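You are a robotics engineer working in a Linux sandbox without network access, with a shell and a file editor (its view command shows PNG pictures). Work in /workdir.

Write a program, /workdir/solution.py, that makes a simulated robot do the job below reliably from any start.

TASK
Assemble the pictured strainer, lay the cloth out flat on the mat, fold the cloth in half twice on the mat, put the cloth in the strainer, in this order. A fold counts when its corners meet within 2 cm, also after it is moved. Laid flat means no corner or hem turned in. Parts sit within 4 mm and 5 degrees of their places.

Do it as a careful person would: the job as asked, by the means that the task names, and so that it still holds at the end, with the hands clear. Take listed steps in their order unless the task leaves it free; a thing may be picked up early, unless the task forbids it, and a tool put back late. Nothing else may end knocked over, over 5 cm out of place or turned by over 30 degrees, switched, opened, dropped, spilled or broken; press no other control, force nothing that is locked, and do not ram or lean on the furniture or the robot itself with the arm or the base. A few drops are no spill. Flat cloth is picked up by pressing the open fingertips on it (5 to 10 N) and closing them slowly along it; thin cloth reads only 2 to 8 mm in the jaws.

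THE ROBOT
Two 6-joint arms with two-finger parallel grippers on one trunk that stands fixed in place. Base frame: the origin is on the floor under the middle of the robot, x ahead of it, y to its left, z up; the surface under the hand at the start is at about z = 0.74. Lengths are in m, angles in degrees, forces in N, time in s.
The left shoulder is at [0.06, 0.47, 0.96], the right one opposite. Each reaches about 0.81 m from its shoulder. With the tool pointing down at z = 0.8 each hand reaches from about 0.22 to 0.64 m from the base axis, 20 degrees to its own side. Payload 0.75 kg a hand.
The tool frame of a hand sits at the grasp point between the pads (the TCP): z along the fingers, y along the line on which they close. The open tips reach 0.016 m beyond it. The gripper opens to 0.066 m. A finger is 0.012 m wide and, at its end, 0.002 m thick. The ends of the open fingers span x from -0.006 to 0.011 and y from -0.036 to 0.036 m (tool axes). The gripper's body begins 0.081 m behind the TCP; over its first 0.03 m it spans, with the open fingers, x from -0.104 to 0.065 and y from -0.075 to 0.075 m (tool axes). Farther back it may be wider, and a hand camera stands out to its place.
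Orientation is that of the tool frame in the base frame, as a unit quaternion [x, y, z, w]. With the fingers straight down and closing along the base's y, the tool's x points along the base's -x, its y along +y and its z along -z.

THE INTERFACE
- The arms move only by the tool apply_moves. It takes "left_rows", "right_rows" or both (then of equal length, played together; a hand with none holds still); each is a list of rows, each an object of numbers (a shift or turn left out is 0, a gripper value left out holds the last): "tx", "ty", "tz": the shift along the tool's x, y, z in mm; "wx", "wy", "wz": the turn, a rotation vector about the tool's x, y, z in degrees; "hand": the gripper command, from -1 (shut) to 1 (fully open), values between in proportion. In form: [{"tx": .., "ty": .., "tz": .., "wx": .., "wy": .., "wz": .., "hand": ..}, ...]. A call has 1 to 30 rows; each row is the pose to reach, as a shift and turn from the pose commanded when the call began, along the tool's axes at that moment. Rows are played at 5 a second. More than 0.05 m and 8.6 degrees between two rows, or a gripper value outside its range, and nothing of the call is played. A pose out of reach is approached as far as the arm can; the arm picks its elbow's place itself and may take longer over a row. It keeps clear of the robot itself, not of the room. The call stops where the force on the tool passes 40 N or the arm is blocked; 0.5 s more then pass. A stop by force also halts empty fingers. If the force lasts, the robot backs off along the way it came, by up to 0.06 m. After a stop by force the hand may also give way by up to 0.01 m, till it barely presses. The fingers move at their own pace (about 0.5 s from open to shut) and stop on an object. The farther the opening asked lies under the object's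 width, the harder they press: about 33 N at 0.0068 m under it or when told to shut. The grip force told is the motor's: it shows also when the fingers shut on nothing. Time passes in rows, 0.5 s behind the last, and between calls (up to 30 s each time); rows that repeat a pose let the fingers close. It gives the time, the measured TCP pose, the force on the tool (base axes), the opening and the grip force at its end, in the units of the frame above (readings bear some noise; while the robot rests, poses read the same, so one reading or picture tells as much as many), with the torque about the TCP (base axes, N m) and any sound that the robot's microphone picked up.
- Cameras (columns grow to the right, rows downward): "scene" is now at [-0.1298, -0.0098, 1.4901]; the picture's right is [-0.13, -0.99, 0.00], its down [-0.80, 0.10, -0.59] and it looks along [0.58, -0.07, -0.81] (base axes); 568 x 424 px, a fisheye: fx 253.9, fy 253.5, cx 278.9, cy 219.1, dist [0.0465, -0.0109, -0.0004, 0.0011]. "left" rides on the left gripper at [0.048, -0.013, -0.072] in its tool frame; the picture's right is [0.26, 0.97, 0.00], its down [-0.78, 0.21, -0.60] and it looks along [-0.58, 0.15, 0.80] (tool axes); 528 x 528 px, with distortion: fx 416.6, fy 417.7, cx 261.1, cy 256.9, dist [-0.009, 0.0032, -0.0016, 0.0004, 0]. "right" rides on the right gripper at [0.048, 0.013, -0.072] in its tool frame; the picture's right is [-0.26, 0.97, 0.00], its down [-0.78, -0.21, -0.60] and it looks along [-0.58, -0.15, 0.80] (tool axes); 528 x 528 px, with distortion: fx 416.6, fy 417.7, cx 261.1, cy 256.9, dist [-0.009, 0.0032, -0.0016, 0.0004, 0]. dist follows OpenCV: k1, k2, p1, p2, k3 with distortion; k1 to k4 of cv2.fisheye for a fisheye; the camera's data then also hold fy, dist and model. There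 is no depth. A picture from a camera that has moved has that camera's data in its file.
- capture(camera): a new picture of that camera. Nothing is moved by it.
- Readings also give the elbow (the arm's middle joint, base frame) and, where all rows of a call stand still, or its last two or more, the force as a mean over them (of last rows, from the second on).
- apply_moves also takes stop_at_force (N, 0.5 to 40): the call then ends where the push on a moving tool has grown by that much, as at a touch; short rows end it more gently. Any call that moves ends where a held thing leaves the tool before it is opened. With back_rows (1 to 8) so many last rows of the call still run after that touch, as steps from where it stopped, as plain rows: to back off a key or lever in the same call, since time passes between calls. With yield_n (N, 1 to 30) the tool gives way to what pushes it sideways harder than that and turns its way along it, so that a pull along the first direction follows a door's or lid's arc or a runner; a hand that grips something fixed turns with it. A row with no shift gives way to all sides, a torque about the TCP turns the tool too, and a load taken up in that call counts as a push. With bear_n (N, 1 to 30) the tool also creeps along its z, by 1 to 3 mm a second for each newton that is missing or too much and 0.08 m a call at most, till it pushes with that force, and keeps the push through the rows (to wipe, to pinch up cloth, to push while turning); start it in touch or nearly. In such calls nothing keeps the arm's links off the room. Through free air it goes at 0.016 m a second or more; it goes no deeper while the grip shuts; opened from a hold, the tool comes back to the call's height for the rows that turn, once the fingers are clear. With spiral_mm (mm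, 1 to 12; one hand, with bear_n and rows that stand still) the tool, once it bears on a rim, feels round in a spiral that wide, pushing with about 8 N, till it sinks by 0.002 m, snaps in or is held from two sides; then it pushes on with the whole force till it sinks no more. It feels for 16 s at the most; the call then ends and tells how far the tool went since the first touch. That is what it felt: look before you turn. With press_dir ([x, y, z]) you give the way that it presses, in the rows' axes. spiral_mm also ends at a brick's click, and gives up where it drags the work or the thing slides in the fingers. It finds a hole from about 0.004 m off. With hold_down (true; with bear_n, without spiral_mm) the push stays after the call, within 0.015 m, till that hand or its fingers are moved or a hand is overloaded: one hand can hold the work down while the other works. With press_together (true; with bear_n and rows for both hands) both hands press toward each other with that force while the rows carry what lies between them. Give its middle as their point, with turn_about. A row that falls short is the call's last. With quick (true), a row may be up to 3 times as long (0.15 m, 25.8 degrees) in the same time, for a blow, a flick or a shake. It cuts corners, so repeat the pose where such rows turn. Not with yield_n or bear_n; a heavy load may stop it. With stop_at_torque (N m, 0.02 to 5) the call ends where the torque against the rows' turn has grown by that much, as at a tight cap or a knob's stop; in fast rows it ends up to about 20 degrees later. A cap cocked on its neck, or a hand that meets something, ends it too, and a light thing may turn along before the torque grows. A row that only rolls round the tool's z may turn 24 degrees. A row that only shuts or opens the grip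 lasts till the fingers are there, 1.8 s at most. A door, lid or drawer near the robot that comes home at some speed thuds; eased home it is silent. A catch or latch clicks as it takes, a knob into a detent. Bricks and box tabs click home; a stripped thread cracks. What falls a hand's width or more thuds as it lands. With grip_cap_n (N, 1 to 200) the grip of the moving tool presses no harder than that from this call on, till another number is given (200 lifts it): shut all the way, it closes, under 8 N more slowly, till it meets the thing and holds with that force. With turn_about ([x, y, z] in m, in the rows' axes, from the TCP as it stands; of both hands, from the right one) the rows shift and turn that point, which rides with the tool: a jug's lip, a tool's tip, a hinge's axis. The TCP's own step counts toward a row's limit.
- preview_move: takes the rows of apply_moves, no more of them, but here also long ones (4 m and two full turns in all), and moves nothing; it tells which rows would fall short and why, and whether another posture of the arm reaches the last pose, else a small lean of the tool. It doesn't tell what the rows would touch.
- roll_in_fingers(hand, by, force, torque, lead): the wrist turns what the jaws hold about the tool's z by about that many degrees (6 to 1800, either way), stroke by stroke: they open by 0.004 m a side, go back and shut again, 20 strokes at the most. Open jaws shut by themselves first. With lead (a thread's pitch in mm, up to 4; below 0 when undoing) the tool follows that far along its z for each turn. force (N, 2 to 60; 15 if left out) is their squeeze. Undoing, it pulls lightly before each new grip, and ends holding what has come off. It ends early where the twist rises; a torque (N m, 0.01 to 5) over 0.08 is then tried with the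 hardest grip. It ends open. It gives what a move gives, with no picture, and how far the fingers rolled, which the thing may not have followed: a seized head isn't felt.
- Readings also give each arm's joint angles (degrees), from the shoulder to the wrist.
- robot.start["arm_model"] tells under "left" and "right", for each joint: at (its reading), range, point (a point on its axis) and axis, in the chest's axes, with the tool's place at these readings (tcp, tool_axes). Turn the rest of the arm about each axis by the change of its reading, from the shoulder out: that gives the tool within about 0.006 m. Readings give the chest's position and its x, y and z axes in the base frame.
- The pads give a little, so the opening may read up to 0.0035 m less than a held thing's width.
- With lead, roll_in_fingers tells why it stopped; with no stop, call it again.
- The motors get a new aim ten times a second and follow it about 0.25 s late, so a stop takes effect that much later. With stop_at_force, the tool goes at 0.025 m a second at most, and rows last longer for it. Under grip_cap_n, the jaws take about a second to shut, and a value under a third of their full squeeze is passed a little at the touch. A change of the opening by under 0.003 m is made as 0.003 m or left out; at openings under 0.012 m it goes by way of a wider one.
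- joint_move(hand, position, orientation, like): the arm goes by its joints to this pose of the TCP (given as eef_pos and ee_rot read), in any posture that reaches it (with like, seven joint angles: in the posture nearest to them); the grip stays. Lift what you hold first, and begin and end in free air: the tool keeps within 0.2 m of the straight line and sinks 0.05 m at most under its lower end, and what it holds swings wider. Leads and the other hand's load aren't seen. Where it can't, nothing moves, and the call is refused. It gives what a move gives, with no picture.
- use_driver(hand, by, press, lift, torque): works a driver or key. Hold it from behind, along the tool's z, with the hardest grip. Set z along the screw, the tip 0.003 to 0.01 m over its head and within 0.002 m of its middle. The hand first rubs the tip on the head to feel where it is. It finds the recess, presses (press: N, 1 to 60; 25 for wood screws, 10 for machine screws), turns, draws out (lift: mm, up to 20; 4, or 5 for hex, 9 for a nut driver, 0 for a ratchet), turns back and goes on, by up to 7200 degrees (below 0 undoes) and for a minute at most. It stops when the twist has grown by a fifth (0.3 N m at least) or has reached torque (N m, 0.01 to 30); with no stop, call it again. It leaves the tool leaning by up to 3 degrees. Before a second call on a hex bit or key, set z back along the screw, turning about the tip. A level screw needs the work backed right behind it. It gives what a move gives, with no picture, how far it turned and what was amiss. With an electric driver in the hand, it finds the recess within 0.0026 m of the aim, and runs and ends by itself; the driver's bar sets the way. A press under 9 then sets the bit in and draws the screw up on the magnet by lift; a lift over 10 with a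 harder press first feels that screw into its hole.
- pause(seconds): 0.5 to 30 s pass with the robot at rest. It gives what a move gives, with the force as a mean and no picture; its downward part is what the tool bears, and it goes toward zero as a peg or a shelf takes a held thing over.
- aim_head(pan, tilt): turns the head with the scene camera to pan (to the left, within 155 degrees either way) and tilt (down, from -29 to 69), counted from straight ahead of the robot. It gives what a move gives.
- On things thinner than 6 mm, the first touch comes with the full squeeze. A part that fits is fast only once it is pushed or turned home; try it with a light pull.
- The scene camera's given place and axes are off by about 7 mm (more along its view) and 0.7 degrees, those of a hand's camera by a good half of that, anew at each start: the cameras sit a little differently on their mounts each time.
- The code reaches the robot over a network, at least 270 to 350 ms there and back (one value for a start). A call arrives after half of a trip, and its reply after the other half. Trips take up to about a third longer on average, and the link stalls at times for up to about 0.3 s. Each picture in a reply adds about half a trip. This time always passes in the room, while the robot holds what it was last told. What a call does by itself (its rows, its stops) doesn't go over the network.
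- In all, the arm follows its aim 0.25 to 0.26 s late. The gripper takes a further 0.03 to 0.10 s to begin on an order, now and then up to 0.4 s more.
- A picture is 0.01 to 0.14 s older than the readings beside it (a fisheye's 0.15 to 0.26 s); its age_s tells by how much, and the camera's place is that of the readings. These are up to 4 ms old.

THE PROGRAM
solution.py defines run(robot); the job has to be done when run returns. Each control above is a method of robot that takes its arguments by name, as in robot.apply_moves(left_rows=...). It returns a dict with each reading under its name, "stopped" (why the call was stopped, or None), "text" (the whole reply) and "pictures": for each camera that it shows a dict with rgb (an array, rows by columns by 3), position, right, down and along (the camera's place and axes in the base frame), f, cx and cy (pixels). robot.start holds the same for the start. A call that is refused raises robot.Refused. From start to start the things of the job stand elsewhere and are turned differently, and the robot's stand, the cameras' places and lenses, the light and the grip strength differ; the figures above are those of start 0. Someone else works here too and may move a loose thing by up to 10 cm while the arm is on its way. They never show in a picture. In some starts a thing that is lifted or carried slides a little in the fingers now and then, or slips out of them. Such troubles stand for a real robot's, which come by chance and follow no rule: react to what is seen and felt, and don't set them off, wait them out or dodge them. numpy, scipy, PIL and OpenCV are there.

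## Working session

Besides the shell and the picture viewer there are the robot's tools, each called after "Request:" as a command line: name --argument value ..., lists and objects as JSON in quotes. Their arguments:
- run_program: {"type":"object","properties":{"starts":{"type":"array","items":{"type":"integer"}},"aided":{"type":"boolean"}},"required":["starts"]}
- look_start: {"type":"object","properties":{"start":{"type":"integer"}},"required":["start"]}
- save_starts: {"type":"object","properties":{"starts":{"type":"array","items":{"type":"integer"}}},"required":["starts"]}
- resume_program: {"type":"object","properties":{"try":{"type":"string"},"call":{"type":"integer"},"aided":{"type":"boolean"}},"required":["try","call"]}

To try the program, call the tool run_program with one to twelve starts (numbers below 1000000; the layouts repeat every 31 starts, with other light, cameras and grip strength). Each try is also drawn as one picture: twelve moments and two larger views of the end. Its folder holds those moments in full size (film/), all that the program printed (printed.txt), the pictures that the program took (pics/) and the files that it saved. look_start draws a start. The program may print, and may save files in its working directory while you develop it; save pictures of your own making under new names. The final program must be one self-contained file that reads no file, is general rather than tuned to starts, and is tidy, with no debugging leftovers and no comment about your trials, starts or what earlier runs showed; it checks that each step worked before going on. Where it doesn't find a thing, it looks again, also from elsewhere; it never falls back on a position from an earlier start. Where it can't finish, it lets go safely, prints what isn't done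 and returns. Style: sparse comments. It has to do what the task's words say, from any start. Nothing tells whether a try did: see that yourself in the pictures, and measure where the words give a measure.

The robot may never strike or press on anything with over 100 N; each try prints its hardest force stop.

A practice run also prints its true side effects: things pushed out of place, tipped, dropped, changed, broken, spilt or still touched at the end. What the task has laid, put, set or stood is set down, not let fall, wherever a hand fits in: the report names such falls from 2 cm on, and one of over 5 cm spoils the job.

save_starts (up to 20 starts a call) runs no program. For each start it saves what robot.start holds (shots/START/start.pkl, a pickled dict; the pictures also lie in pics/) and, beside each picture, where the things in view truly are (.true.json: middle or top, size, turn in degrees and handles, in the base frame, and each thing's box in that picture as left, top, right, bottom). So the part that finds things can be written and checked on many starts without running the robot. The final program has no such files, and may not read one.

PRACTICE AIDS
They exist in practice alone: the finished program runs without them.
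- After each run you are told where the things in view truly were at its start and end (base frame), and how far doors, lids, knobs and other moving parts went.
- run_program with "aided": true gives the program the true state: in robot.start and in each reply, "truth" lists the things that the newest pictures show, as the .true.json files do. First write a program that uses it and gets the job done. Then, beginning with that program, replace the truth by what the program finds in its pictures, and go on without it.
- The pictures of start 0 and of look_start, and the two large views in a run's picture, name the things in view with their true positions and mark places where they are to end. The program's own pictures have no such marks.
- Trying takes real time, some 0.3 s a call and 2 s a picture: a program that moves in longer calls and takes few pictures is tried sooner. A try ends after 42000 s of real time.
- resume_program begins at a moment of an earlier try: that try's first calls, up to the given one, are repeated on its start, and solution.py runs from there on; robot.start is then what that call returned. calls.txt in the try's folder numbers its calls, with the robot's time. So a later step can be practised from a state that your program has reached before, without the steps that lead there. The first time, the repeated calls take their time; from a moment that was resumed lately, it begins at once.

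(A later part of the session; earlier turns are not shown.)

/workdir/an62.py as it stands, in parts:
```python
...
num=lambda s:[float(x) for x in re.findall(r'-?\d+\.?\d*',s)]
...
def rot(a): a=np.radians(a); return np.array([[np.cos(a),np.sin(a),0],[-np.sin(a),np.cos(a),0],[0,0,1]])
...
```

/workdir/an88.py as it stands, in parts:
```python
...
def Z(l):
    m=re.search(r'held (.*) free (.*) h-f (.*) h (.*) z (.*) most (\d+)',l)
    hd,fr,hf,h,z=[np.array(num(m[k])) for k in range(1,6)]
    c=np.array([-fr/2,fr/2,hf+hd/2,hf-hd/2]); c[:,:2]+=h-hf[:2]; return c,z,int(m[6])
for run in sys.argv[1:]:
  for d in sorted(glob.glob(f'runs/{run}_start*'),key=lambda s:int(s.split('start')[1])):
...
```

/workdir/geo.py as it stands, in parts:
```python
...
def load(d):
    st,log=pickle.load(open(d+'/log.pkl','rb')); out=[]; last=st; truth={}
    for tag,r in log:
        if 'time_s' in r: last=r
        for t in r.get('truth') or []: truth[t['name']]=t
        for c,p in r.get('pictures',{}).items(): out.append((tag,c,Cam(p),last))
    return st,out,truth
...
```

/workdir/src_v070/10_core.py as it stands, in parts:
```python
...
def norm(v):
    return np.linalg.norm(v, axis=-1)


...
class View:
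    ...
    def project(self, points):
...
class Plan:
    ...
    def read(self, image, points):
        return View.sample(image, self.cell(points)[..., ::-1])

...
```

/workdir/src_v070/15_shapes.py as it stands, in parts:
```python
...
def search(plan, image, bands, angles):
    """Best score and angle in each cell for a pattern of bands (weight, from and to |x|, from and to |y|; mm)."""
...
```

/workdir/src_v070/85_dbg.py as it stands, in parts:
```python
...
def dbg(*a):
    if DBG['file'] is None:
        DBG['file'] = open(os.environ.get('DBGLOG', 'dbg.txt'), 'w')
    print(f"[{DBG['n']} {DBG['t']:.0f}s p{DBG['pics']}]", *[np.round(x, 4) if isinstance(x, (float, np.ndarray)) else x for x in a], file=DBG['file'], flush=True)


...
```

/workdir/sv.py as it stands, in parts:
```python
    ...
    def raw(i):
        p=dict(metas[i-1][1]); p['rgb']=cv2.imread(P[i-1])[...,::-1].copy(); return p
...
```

View /workdir/v/a.png

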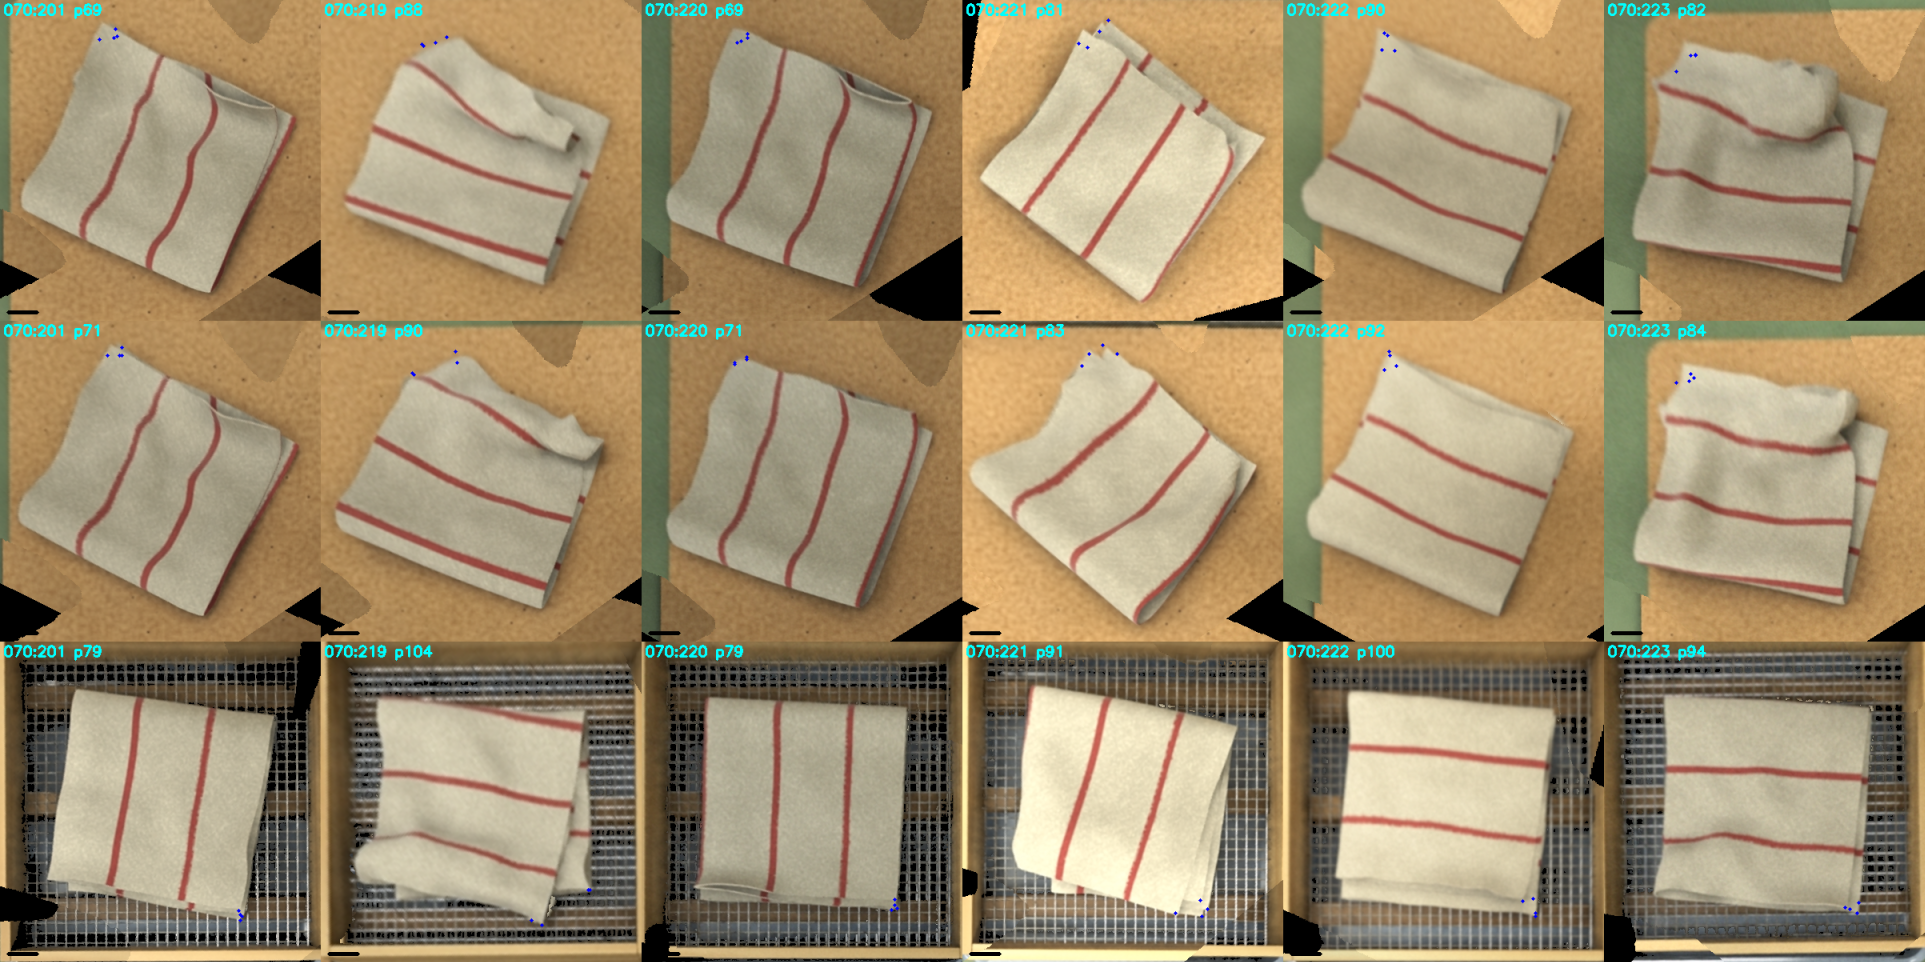

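```bash
cd /workdir && cat > an91.py <<'E'
"""hand lags (along,out) at hover / over / after the right hand's release, and how far the held corner moves then"""
import sys,glob,numpy as np,re,pickle
from an62 import rot,num
from an88 import Z
np.set_printoptions(suppress=True,precision=0,linewidth=250,formatter={'float':lambda x:'%3.0f'%x})
tip=lambda T:(T[:3,3]+T[:3,2]*.016)*1000
for run in sys.argv[1:]:
  for d in sorted(glob.glob(f'runs/{run}_start*'),key=lambda s:int(s.split('start')[1])):
    L=open(d+'/dbg.txt').read().split('\n')
    if not any('Z hover' in l for l in L): continue
    s,calls,notes=pickle.load(open(d+'/log.pkl','rb'))
    for t in [i for i,l in enumerate(L) if 'Z hover' in l]:
        H=num([l for l in L[:t] if '] pulled [' in l][-1])[-1]; R=rot(H)
        N=lambda l:int(l[1:].split()[0]); P=L[t:]; S=[[l for l in P if 'Z '+k in l][0] for k in ('hover','over','laid')]
        b=[l for l in L[:t] if 'Z both' in l][-1]
        def st(n,a): return [k for tag,i,k in notes if tag=='play' and i<=n and k['arm']==a][-1]
        out=[d[5:].replace('_start',':'),num(b)[-1]]
        for l in [b]+S:
            a,c=st(N(l),'left'),st(N(l),'right'); C=Z(l)[0]@R.T
            out+=['| L',(R@(tip(a['T'])-tip(a['G'])))[:2],'R',(R@(tip(c['T'])-tip(c['G'])))[:2],'gap %3.0f'%(R@(tip(a['T'])-tip(c['T'])))[1]]
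        C=[Z(l)[0]@R.T for l in S]
        print(*out,'| moved',(C[2]-C[1])[2:].mean(0)[:2],(C[2]-C[1])[:2].mean(0)[:2])
E
sed -i 's/^for run in sys.argv\[1:\]:/for run in sys.argv[1:] if __name__=="__main__" else []:/' an88.py; python3 an91.py 062 065 069 070
```

```text
062:161 3.4 | L [  0   0] R [  1   1] gap  95 | L [  2  -4] R [ -1   1] gap  87 | L [  1  -1] R [  1  -0] gap  85 | L [  1  -1] R [ -1  -2] gap  86 | moved [ -1   3] [  1  -4]
062:162 1.5 | L [  0  -1] R [  0   2] gap  95 | L [ -1  -1] R [ -1   3] gap  90 | L [ -0  -2] R [  0  -1] gap  87 | L [ -0  -2] R [ -2  -2] gap  87 | moved [  1   1] [  0  -1]
062:162 4.9 | L [ -3   1] R [  1   1] gap 101 | L [ -1  -2] R [ -1   2] gap  94 | L [ -0  -1] R [ -1  -0] gap  91 | L [ -0  -1] R [  1  -3] gap  93 | moved [  2   2] [ -0   1]
062:165 3.9 | L [ -1  -1] R [  2   1] gap 100 | L [ -4  -5] R [ -3   2] gap  91 | L [ -2  -2] R [ -1   1] gap  87 | L [ -2  -2] R [ -1  -1] gap  89 | moved [  0   0] [ -0   1]
062:165 4.2 | L [ -1   1] R [  4   1] gap  99 | L [ -1  -6] R [ -0   2] gap  87 | L [  1  -1] R [  1  -1] gap  87 | L [  1  -1] R [ -1  -1] gap  87 | moved [  0   3] [  0   0]
062:167 7.4 | L [ -1  -3] R [  2   2] gap  94 | L [  0  -6] R [  1   2] gap  87 | L [  1  -2] R [ -1  -1] gap  86 | L [  1  -2] R [  2   1] gap  84 | moved [  1   3] [ -0   1]
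062:168 5.5 | L [  0  -2] R [ -2   0] gap  93 | L [ -0  -6] R [  1   0] gap  85 | L [ -1  -2] R [  1   1] gap  82 | L [ -1  -2] R [  3  -0] gap  83 | moved [ -0   4] [  0   1]
062:168 2.0 | L [ -0  -2] R [  0   1] gap  88 | L [  1  -4] R [  1   1] gap  81 | L [  0  -1] R [ -1   1] gap  77 | L [  0  -1] R [  1   0] gap  77 | moved [  2   1] [ -1   4]
062:170 2.3 | L [  2  -1] R [  0   1] gap 104 | L [ -0  -3] R [ -1   3] gap  96 | L [  0  -0] R [ -1   2] gap  93 | L [  0  -0] R [  1  -3] gap  98 | moved [ -1   2] [  0   0]
062:170 4.7 | L [  1  -2] R [  0   1] gap  99 | L [ -1  -8] R [ -4   3] gap  87 | L [  0  -3] R [ -2   1] gap  86 | L [  0  -3] R [ -2  -2] gap  89 | moved [  1   6] [  2   2]
062:187 4.5 | L [ -1  -0] R [  2  -1] gap  97 | L [  1  -3] R [  1   1] gap  89 | L [ -1  -0] R [ -2   2] gap  83 | L [ -1  -0] R [ -0  -1] gap  86 | moved [  1   2] [ -2  -1]
065:169 2.8 | L [  1  -1] R [  0  -1] gap  98 | L [  1  -1] R [ -2  -0] gap  93 | L [ -0   0] R [ -0  -1] gap  89 | L [ -0   0] R [  1  -1] gap  89 | moved [ -0   1] [ -0   1]
065:188 1.6 | L [  1  -0] R [  3   2] gap  88 | L [ -1  -6] R [ -1   1] gap  80 | L [ -1  -2] R [  1   0] gap  77 | L [ -1  -2] R [  1  -1] gap  78 | moved [  0   0] [ -0   2]
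065:190 3.1 | L [  0  -1] R [  3  -1] gap  97 | L [  0  -7] R [  1  -2] gap  88 | L [ -0  -3] R [ -2   0] gap  82 | L [ -0  -3] R [  1  -2] gap  84 | moved [ -0   1] [ -0   0]
065:191 5.5 | L [  2   1] R [ -1  -0] gap 100 | L [ -3  -6] R [ -4   1] gap  88 | L [ -0  -1] R [  0   1] gap  85 | L [ -0  -1] R [  1  -2] gap  88 | moved [  1   2] [  0  -1]
065:195 6.7 | L [ -4  -2] R [  3  -1] gap 100 | L [ -3  -8] R [ -0   1] gap  88 | L [  1  -3] R [ -0   1] gap  87 | L [  1  -3] R [  1   1] gap  87 | moved [  1   3] [  0  -1]
065:218 3.5 | L [  0  -0] R [  1  -0] gap 101 | L [ -0  -5] R [ -0  -0] gap  92 | L [ -0  -2] R [ -1  -1] gap  89 | L [ -0  -2] R [  1  -1] gap  89 | moved [ -1   1] [  0  -0]
069:192 2.6 | L [ -2  -0] R [  0  -0] gap  98 | L [  0  -3] R [ -1   1] gap  90 | L [  0  -1] R [  2  -1] gap  87 | L [  0  -1] R [ -0   1] gap  86 | moved [  1   1] [ -0   1]
069:193 6.8 | L [ -2  -1] R [  3   1] gap  98 | L [ -3  -6] R [ -2   2] gap  89 | L [ -0  -2] R [ -1  -1] gap  89 | L [ -0  -2] R [  0  -2] gap  90 | moved [  1   1] [  1   0]
069:194 4.0 | L [ -1  -2] R [ -0   1] gap  98 | L [ -2  -7] R [ -4   2] gap  88 | L [ -1  -2] R [ -1  -0] gap  89 | L [ -1  -2] R [ -2  -1] gap  90 | moved [ -0   2] [ -1   1]
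069:196 3.5 | L [ -2  -1] R [  1   2] gap  95 | L [ -2  -8] R [ -3   2] gap  83 | L [  1  -2] R [  0   0] gap  85 | L [  1  -2] R [ -2  -2] gap  87 | moved [ -0   1] [ -2  -1]
069:197 4.8 | L [  0  -0] R [  0   0] gap 101 | L [ -1  -6] R [ -1   2] gap  90 | L [  1  -2] R [ -0   0] gap  88 | L [  1  -2] R [  0  -1] gap  90 | moved [  0   4] [ -1  -0]
069:199 5.7 | L [ -1  -1] R [ -1  -1] gap  98 | L [  3  -4] R [ -0   1] gap  89 | L [  0  -3] R [ -1  -1] gap  84 | L [  0  -3] R [ -2  -2] gap  85 | moved [  0   0] [  0   0]
069:200 4.0 | L [  0  -2] R [ -0  -0] gap 102 | L [ -0  -4] R [ -1   1] gap  95 | L [  1  -0] R [ -2   2] gap  90 | L [  1  -0] R [  1  -2] gap  95 | moved [ -1   1] [ -0   1]
070:201 5.4 | L [ -0  -2] R [  3   0] gap  97 | L [ -2 -12] R [ -1   2] gap  85 | L [ -2  -5] R [ -1   2] gap  85 | L [ -2  -5] R [ -1  -1] gap  88 | moved [  2  11] [ -1   4]
070:219 2.6 | L [  1  -1] R [  3   2] gap  94 | L [ -1 -10] R [  3   2] gap  86 | L [ -0  -6] R [  1   0] gap  84 | L [ -0  -6] R [  3  -1] gap  84 | moved [  1  13] [ -7  12]
070:220 5.0 | L [  0  -0] R [  2  -1] gap 100 | L [ -4  -9] R [ -1   2] gap  88 | L [ -1  -2] R [ -0   1] gap  89 | L [ -1  -2] R [  1  -0] gap  90 | moved [  1   3] [ -1  -0]
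070:221 1.7 | L [  1  -1] R [  3   1] gap  97 | L [  0  -5] R [  2   2] gap  93 | L [  1  -1] R [ -0   1] gap  90 | L [  1  -1] R [  2  -1] gap  92 | moved [  0   0] [  0   0]
070:222 2.0 | L [ -1  -2] R [ -2  -1] gap  88 | L [ -3  -8] R [ -1   2] gap  79 | L [ -2  -4] R [ -1   1] gap  78 | L [ -2  -4] R [ -0  -2] gap  81 | moved [ -1  -1] [  0   0]
070:223 2.0 | L [ -2  -2] R [  1   1] gap  96 | L [ -5 -10] R [ -3   2] gap  87 | L [ -2  -5] R [  0  -0] gap  87 | L [ -2  -5] R [ -2  -1] gap  88 | moved [  5   9] [  4   8]
```

```bash
cd /workdir && for s in 221 222 231; do echo == $s; grep "Z \|folded\|STEP\|FLAT\|AGAIN\|STATE\|marked\|DONE.*False\|STOPPED" runs/070_start$s/dbg.txt | grep -v "Z D\|STEP pat\|STEP find" | sed 's/top [0-9.]* \[\[.*\]\] sides/sides/' | awk '/Z hover/{exit} {print}' | cut -c1-150; done
```

```text
== 221
[198 325s p49] STATE open 0.28 sides [101 116 122  73]
[198 325s p49] STEP open_out
[268 486s p54] STATE open 0.88 sides [252 276 213 262]
[268 486s p54] STEP lay_by_corners
[286 531s p56] STATE open 0.88 sides [258 260 202 275]
[286 531s p56] STEP lay_by_corners
[304 583s p58] STATE open 0.98 sides [254 265 261 271]
[304 583s p58] STEP square_up
[315 608s p58] STEP square_up
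[330 635s p60] STEP lay_by_corners
[351 702s p64] STATE open 0.91 sides [221 265 239 279]
[351 702s p64] STEP lay_by_corners
[370 756s p66] STATE open 0.98 sides [254 275 261 268]
[370 756s p66] STEP square_up
[381 781s p66] STEP square_up
[397 809s p70] FLAT open 1.0 sides [271 275 274 275]
[399 813s p71] STEP fold_once
[399 813s p71] marked open 1.0 sides [271 275 274 275]
[408 835s p71] Z lifted held [24, 9, 16] free [17, 9, 2] h-f [-1, 274, 17] h [232, 122] z [34, 36, 60, 44] most 284 [2.3, 2.0]
[415 850s p73] Z seen held [-22, 11, 8] free [-2, 10, 13] h-f [-16, 274, -1] h [187, 123] z [4, 17, 13, 5] most 285 [66.1, 66.1]
[415 850s p73] folded? 1 0.5338 [276. 139. 288. 139.] 0.0124
[415 850s p73] STEP turn_strip
[433 887s p75] Z seen held [-18, -17, 9] free [-11, 2, 13] h-f [-261, 79, -2] h [58, 162] z [4, 17, 13, 4] most 284 [66.1, 65.5]
[433 887s p75] folded? 1 0.5319 [139. 275. 137. 288.] 0.0133
[433 887s p75] STEP fold_again
[450 916s p75] Z pushed held [-20, -13, 4] free [-10, 3, 13] h-f [-245, 121, 1] h [72, 194] z [4, 17, 13, 9] most 285 [45.2, 65.5]
[452 919s p76] Z clamped held [-20, -7, -5] free [-10, 3, 13] h-f [-241, 118, 11] h [76, 191] z [4, 17, 19, 24] most 281 [2.6, 65.5]
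[461 932s p77] Z both held [-20, -6, -7] free [-11, 3, 13] h-f [-234, 122, 10] h [78, 192] z [4, 17, 17, 24] most 277 [2.6, 1.7]
== 222
[90 160s p27] STOPPED stopped in row 1 (right hand): the held thing left the tool; the commanded pose is now the measured one
[272 444s p57] STATE open 0.22 sides [101 114 195  33]
[272 444s p57] STEP open_out
[356 614s p63] STATE open 0.39 sides [118 181 259  76]
[356 614s p63] STEP open_out
[435 783s p69] STATE open 0.39 sides [268  94 169  61]
[435 783s p69] STEP lay_by_corners
[459 837s p71] STATE open 0.8 sides [261 137 274 244]
[459 837s p71] STEP lay_by_corners
[479 883s p73] STATE open 0.96 sides [273 272 266 256]
[479 883s p73] STEP square_up
[490 906s p73] STEP square_up
[504 932s p75] STEP square_up
[522 963s p79] FLAT open 0.99 sides [274 275 274 269]
[524 967s p80] STEP fold_once
[524 967s p80] marked open 0.99 sides [274 275 274 269]
[533 988s p80] Z lifted held [21, -5, 5] free [9, -5, 0] h-f [4, 272, -9] h [234, 140] z [39, 39, 32, 27] most 277 [2.0, 2.0]
[540 1002s p82] Z seen held [-2, -5, 16] free [3, -4, 2] h-f [4, 275, 4] h [199, 143] z [4, 6, 17, 1] most 280 [65.5, 65.9]
[540 1002s p82] folded? 1 0.5106 [276. 134. 280. 130.] 0.0052
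[540 1002s p82] STEP turn_strip
[560 1043s p84] Z seen held [3, -3, 16] free [4, 3, 2] h-f [-271, 6, 4] h [35, 155] z [4, 6, 17, 1] most 275 [65.9, 65.5]
[560 1043s p84] folded? 1 0.5205 [128. 282. 134. 280.] 0.0053
[560 1043s p84] STEP fold_again
[577 1069s p84] Z pushed held [2, -6, 19] free [4, 3, 2] h-f [-267, 63, 8] h [42, 199] z [5, 7, 23, 4] most 277 [44.9, 65.5]
[579 1072s p85] Z clamped held [8, 1, 9] free [3, 3, 2] h-f [-262, 61, 21] h [46, 197] z [4, 6, 31, 22] most 274 [2.3, 65.5]
[586 1083s p86] Z both held [7, 0, 8] free [4, 3, 2] h-f [-258, 68, 21] h [46, 199] z [4, 6, 30, 22] most 272 [2.3, 2.0]
== 231
[220 359s p53] STATE open 0.27 sides [ 90 151 163  77]
[220 359s p53] STEP open_out
[278 489s p55] DONE run False [30.2, 29.4]
[285 498s p59] STATE open 0.47 sides [ 99 263 181 244]
[285 498s p59] STEP open_out
[381 704s p65] STATE open 0.55 sides [124 178 211 188]
[381 704s p65] STEP lay_by_corners
[409 776s p67] STATE open 0.57 sides [221 193  85 220]
[409 776s p67] STEP lay_by_corners
[441 840s p69] STATE open 0.45 sides [240 252 231 224]
[441 840s p69] STEP open_out
[535 1048s p75] STATE open 0.59 sides [229 235  87 227]
[535 1048s p75] STEP lay_by_corners
[556 1105s p77] STATE open 0.81 sides [236 225 251 222]
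[556 1105s p77] STEP lay_by_corners
[578 1160s p81] STATE open 0.92 sides [227 246 264 259]
[578 1160s p81] STEP lay_by_corners
[597 1215s p83] STATE open 0.94 sides [252 266 244 255]
[597 1215s p83] STEP square_up
[607 1238s p83] STEP square_up
[623 1266s p85] STEP lay_by_corners
[647 1320s p89] STATE open 0.89 sides [251 267 238 273]
[647 1320s p89] STEP lay_by_corners
[666 1365s p91] STATE open 0.96 sides [256 273 249 267]
[666 1365s p91] STEP square_up
[678 1390s p91] STEP square_up
[693 1417s p93] FLAT open 0.97 sides [272 274 262 272]
[695 1421s p94] STEP fold_once
[695 1421s p94] marked open 0.97 sides [272 274 262 272]
[704 1443s p94] Z lifted held [30, -23, 9] free [15, -17, 27] h-f [10, 270, 7] h [240, 117] z [24, 51, 49, 40] most 290 [1.9, 2.2]
[711 1458s p96] Z seen held [-7, -21, 9] free [-21, -18, 3] h-f [-9, 273, 7] h [190, 120] z [6, 9, 19, 10] most 292 [65.9, 65.9]
[711 1458s p96] folded? 1 0.536 [278. 132. 293. 142.] 0.0169
[711 1458s p96] AGAIN 0
[711 1458s p96] STATE open 0.53 sides [ 28 275  24 271]
```

```bash
cd /workdir && cat > an92.py <<'E'
import sys,glob,re
from an62 import num
rows=[]
for d in sorted(glob.glob('runs/0[5-9]*')):
    try: L=open(d+'/dbg.txt').read().split('\n')
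    except Exception: continue
    if d[5:8]<'058': continue
    for t in [i for i,l in enumerate(L) if 'Z hung' in l]:
        P=L[t:t+16]; Zs=[l for l in P if 'Z seen' in l][:2]; F=[l for l in P if 'folded? 2' in l][:2]
        if not Zs or 'most' not in Zs[0]: continue
        M=lambda l:int(re.search(r'most (\d+)',l)[1]); f=lambda l:'%s %2.0f'%(' '.join('%3d'%x for x in num(l.split('folded?')[1])[2:6]),1000*num(l)[-1])
        Z0=[l for l in L[:t] if 'Z seen' in l][-2:]; F0=[l for l in L[:t] if 'folded? 2' in l][-2:]; F1=[l for l in L[:t] if 'folded? 1 0.5' in l][-1:]
        rows.append((M(Zs[-1]),'%-8s'%d[5:].replace('_start',':'),[f(l) for l in F1],'mat',[M(l) for l in Z0][-1:],[f(l) for l in F0],'sieve',[M(l) for l in Zs],[f(l) for l in F]))
for r in sorted(rows): print(*r[1:])
E
python3 an92.py | tr -d "'"
```

```text
065:218  [138 276 139 282  5] mat [13] [139 140 147 141  8, 139 139 139 142  6] sieve [6, 6] [133 139 141 134  4, 133 142 142 132  4]
061:159  [133 276 137 279  5] mat [11] [139 133 140 141  5, 137 145 131 135  4] sieve [8, 7] [132 144 144 135 16, 130 144 144 134 18]
069:199  [132 279 137 278  7] mat [10] [142 137 146 140  6, 139 145 133 141  6] sieve [8, 8] [140 139 140 142 18, 140 140 140 140  2]
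070:201  [136 286 136 281  6] mat [9] [137 141 142 140  5, 138 144 134 139  6] sieve [8, 8] [137 144 141 136  4, 137 144 141 137  4]
070:220  [134 284 135 279  3] mat [9] [138 144 145 142 10, 140 141 138 142  5] sieve [9, 8] [138 140 139 141  3, 138 140 139 141  4]
060:129  [136 282 137 276  5] mat [9] [141 141 148 142  8, 139 139 136 147  5] sieve [17, 9] [134 134 141 134 11, 133 137 142 134  4]
059:101  [138 284 136 278  4] mat [9] [139 141 139 139  3, 139 142 140 137  4] sieve [10] [126 146 143 128 26]
060:132  [136 281 138 276  2] mat [16] [141 138 149 138  7, 140 139 139 148 10] sieve [10, 10] [123 121 145 132 29, 117 123 148 132  9]
069:197  [137 280 137 276  6] mat [14] [139 143 149 139 14, 136 135 129 150  6] sieve [10, 10] [143 141 139 140  5, 144 140 139 141 17]
058:64   [137 282 136 279  3] mat [14] [141 140 148 139 15, 131 139 130 145  8] sieve [12] [119 125 151 135 10]
059:100  [137 278 133 282  5] mat [17] [138 141 144 142  7, 141 141 136 140  8] sieve [12] [124 148 147 128  8]
059:107  [138 278 138 278  4] mat [9] [139 140 138 135  4, 140 143 139 136  4] sieve [12] [139 140 138 140  5]
062:165  [134 286 136 277  5] mat [9] [138 135 146 137  9, 144 139 130 147  7] sieve [12] [134 144 141 127  7]
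061:157  [133 281 131 280  8] mat [12] [137 142 143 138  9, 133 146 137 135  5] sieve [15, 14] [135 140 143 146 14, 138 146 143 141 10]
061:160  [136 281 137 279  4] mat [14] [140 140 137 134  4, 139 144 139 134  5] sieve [16, 14] [134 142 140 133  5, 134 142 140 134  5]
062:161  [131 279 139 282  4] mat [17] [140 136 151 142 12, 137 138 132 151 13] sieve [15, 14] [127 144 144 138 11]
065:188  [132 278 131 282  8] mat [17] [140 141 141 134  4, 129 148 139 140  5] sieve [16, 14] [137 143 144 138 13, 137 142 144 139 13]
069:193  [136 279 139 280  4] mat [17] [137 146 147 134 13, 140 136 139 146  6] sieve [16, 14] [138 142 139 141  4, 139 142 139 141  3]
061:166  [133 280 131 279  6] mat [13] [141 139 140 138  5, 133 143 134 138  4] sieve [16, 15] [138 143 141 140  6, 137 145 141 139  4]
065:190  [270 134 283 135  4] mat [13] [142 143 139 134  3, 136 143 136 141  4] sieve [16, 15] [139 140 141 140 12, 139 140 141 140  6]
070:222  [128 282 134 280  5] mat [15] [140 140 139 135  3, 140 143 141 136  3] sieve [18, 16] [139 142 140 148 12, 140 143 140 148 13]
070:223  [134 279 136 282  3] mat [12] [139 143 150 142 18, 135 138 133 148  9] sieve [17, 16] [140 143 142 144  3, 140 143 142 144  3]
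058:62   [137 282 137 278  6] mat [18] [139 143 151 139 18, 140 138 146 151 12] sieve [17] [131 133 145 143  4]
060:127  [135 281 138 278  5] mat [21] [141 135 143 137  4, 141 140 133 143  6] sieve [19, 18] [132 139 143 136  4, 136 140 141 137  3]
065:191  [132 277 133 284  5] mat [12] [138 148 139 132  5, 141 141 140 141  5] sieve [19, 18] [142 140 138 141  4, 142 141 138 141  4]
062:170  [132 280 140 280  5] mat [17] [140 141 147 142 10, 141 140 137 143  4] sieve [21, 19] [128 144 144 127  6]
059:103  [134 285 137 281  3] mat [18] [139 146 139 141  5, 143 143 139 137  4] sieve [20] [138 143 139 147 19]
059:99   [134 281 139 283  6] mat [10] [138 142 141 141  6, 138 142 134 138  3] sieve [20] [131 138 145 144 14]
062:168  [130 278 135 282  4] mat [21] [139 138 141 136  4, 144 141 139 138  3] sieve [20, 20] [126 143 138 131 11]
059:93   [138 284 138 282  4] mat [24] [137 144 146 141 11, 138 141 137 142  6] sieve [21] [137 146 142 130  5]
058:67   [134 279 136 281  6] mat [14] [138 150 142 143  6, 142 139 135 142  6] sieve [22] [140 146 139 142  7]
059:105  [135 280 137 283  7] mat [26] [142 140 148 140  9, 137 136 136 148 15] sieve [22] [136 147 145 132 10]
070:221  [139 275 137 288 13] mat [22] [141 135 140 132  7, 136 146 141 139  4] sieve [22, 22] [138 137 144 135 20, 137 130 144 148 19]
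058:71   [136 280 139 281  5] mat [19] [140 147 148 144 15, 143 139 141 147 11] sieve [23] [120 139 144 141  8]
061:155  [135 281 136 279  4] mat [18] [142 142 140 137 11, 129 141 136 138  5] sieve [22, 23] [130 138 142 142 11, 130 139 142 142 15]
062:162  [136 280 137 277  5] mat [27] [139 137 152 136 11, 130 136 145 152 11] sieve [24, 23] [137 133 138 138  5]
059:94   [135 280 137 277 11] mat [27] [143 149 147 136 17, 142 139 139 140  7] sieve [24] [125 137 136 140 11]
060:130  [134 282 134 277  6] mat [32] [140 141 148 139 12, 139 137 135 150 14] sieve [26, 24] [127 110 146 135 17, 122 116 147 134 16]
061:156  [134 272 129 281  6] mat [19] [141 139 144 138  5, 139 143 140 140  8] sieve [24, 24] [140 142 143 133 10, 141 143 143 134  8]
062:167  [135 281 134 277  7] mat [11] [139 140 148 142  5, 141 138 138 146  6] sieve [24, 29] [142 143 141 130  7]
060:126  [133 282 129 279  5] mat [13] [138 158 148 141 19, 132 142 155 145 14] sieve [31, 30] [135 136 146 141 17, 118 139 148 141  9]
058:65   [138 282 136 275  5] mat [16] [138 139 137 134 10, 136 142 140 137  4] sieve [31] [132 135 143 141 13]
060:124  [137 279 136 283  4] mat [24] [137 135 151 136  9, 137 136 131 151 13] sieve [33, 33] [139 145 140 132 13, 136 146 140 134 12]
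065:169  [128 281 139 280  5] mat [16] [142 140 140 137  8, 137 144 141 139  6] sieve [32, 33] [142 143 142 141  7, 146 145 140 141  9]
061:164  [135 278 136 278  4] mat [14] [140 144 141 139  8, 145 140 139 140  7] sieve [32, 34] [147 126 135 132 13, 149 124 133 132 17]
060:128  [129 281 132 281  5] mat [15] [138 146 156 137 21, 149 139 130 156 10] sieve [34, 36] [138 128 140 140  6, 139 129 142 143  5]
070:219  [137 280 137 282  5] mat [30] [140 126 139 143 18, 145 145 123 138 19] sieve [37, 45] [156 141 137 136 16, 158 146 136 134 21]
```

```bash
cd /workdir && cat sv.py | head -40; cat > an93.py <<'E'
import sv,sys,re,glob,cv2,numpy as np
m=sv.m; ims=[]
for run in sys.argv[2:]:
  for d in sorted(glob.glob(f'runs/{run}*' if 'start' in run else f'runs/{run}_start*')):
    L=open(d+'/dbg.txt').read().split('\n'); e=[l for l in L if '] in sieve' in l]
    if not e: continue
    mat,get,S=sv.load(d[5:]); p=int(re.search(r' p(\d+)\]',e[-1])[1])
    if p==S[-1][0]: continue
    p=S[-1][0]+1; v=get(p); c=S[-1][3]; im=np.ascontiguousarray(v.raw[...,::-1]); u=v.project(np.array(c)); x,y=u.mean(0).astype(int)
    im=cv2.copyMakeBorder(im,200,200,200,200,0); im=cv2.resize(im[y+200-150:y+200+70,x+200-150:x+200+70],(380,380),interpolation=cv2.INTER_CUBIC)
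    for q in u: cv2.circle(im,tuple(((q-[x-150,y-150])*380/220).astype(int).tolist()),2,(255,0,0),-1)
    most=1000*np.linalg.norm(np.array(c)[:,None]-np.array(c)[None],axis=2).max()
    cv2.putText(im,d[5:].replace('_start',':')+f' {most:.0f}',(4,18),0,0.6,(255,0,0),2); ims.append((most,im))
ims=[i for _,i in sorted(ims,key=lambda a:a[0])]; cols=int(sys.argv[1])
while len(ims)%cols: ims.append(ims[0]*0)
cv2.imwrite('v/a.png',np.vstack([np.hstack(ims[i:i+cols]) for i in range(0,len(ims),cols)]))
E
python3 an93.py 5 062 065 069 070
```

```text
"""Offline access to the Sights of a run: sights(run) -> list of (pic index, views, centre, true corners)"""
import replay,pickle,numpy as np,cv2,sys,os
from pv import pics
m=replay.module()
def load(run):
    start,calls,notes=pickle.load(open(f'/workdir/runs/{run}/log.pkl','rb'))
    P=pics(run); metas=[(c,p) for call in calls if not isinstance(call[2],str) for c,p in call[2]['pictures'].items()]
    N={k['index']:k for t,n,k in notes if t=='view'}
    def raw(i):
        p=dict(metas[i-1][1]); p['rgb']=cv2.imread(P[i-1])[...,::-1].copy(); return p
    cache=f'/workdir/runs/{run}/cal.pkl'
    for t,n,k in notes:
        if t=='cal': pickle.dump((k['mat'],k['cams'],k['true_mat']),open(cache,'wb'))
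    if not os.path.exists(cache):
        dbg=m.dbg; m.dbg=lambda *a:None; m.DBG['pics']=0
        rec=m.Recorder(replay.Fake('/workdir/runs/'+run)); rig=m.Rig(rec); mat=m.calibrate(rig); m.dbg=dbg
        pickle.dump((mat,{a.name:(a.balance,a.fingers) for a in rig.arms}|{'scene':(rig.scene_balance,None)},np.array(m.truth('mat')[0]['top']) if m.truth('mat') else None),open(cache,'wb'))
    mat,cams,true_mat=pickle.load(open(cache,'rb'))
    def get(i):
        v=m.View(raw(i),*cams[metas[i-1][0]]); v.T=N[i]['T']; v.index=i; v.name=metas[i-1][0]; return v
    out=[]
    for t,n,k in notes:
        if t=='sight':
            c=m.apply(mat,np.array(k['cloth'][0]['own_corners'])-true_mat) if k['cloth'] else None
            out.append((k['views'][-1] if k['views'] else 0,k['views'],k['centre'],c))
    return mat,get,out
def mosaic(views,plan):
    best=np.zeros(plan.shape); im=np.zeros(plan.shape+(3,),np.float32)
    for v in views:
        rgb,dark,seen=plan.map(v,v.rgb,v.dark); q=seen*(dark<0.5)*(v.eye[2]-plan.z)/m.norm(plan.points-v.eye)**2
        if not best.any(): q=q*10
        im[q>best]=rgb[q>best]; best=np.maximum(best,q)
    return np.ascontiguousarray(np.uint8(np.clip(im,0,255))[...,::-1])
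def draw(views,centre,c,label,half=0.22,extra=None):
    plan=m.Plan(m.at(centre,m.MAT_TOP),half,half,0.001); im=mosaic(views,plan)
    pt=lambda p:tuple(int(x) for x in np.round(plan.cell(p))[::-1])
    if extra: extra(im,pt)
    im=np.ascontiguousarray(im[::-1,::-1]); pt2=lambda p:tuple(plan.shape[0]-1-x for x in pt(p))
    if c is not None:
        for k,p in enumerate(c): cv2.circle(im,pt2(p),3,(255,0,0),-1); cv2.putText(im,str(k),tuple(np.add(pt2(p),4)),0,0.5,(255,0,0),2)
```

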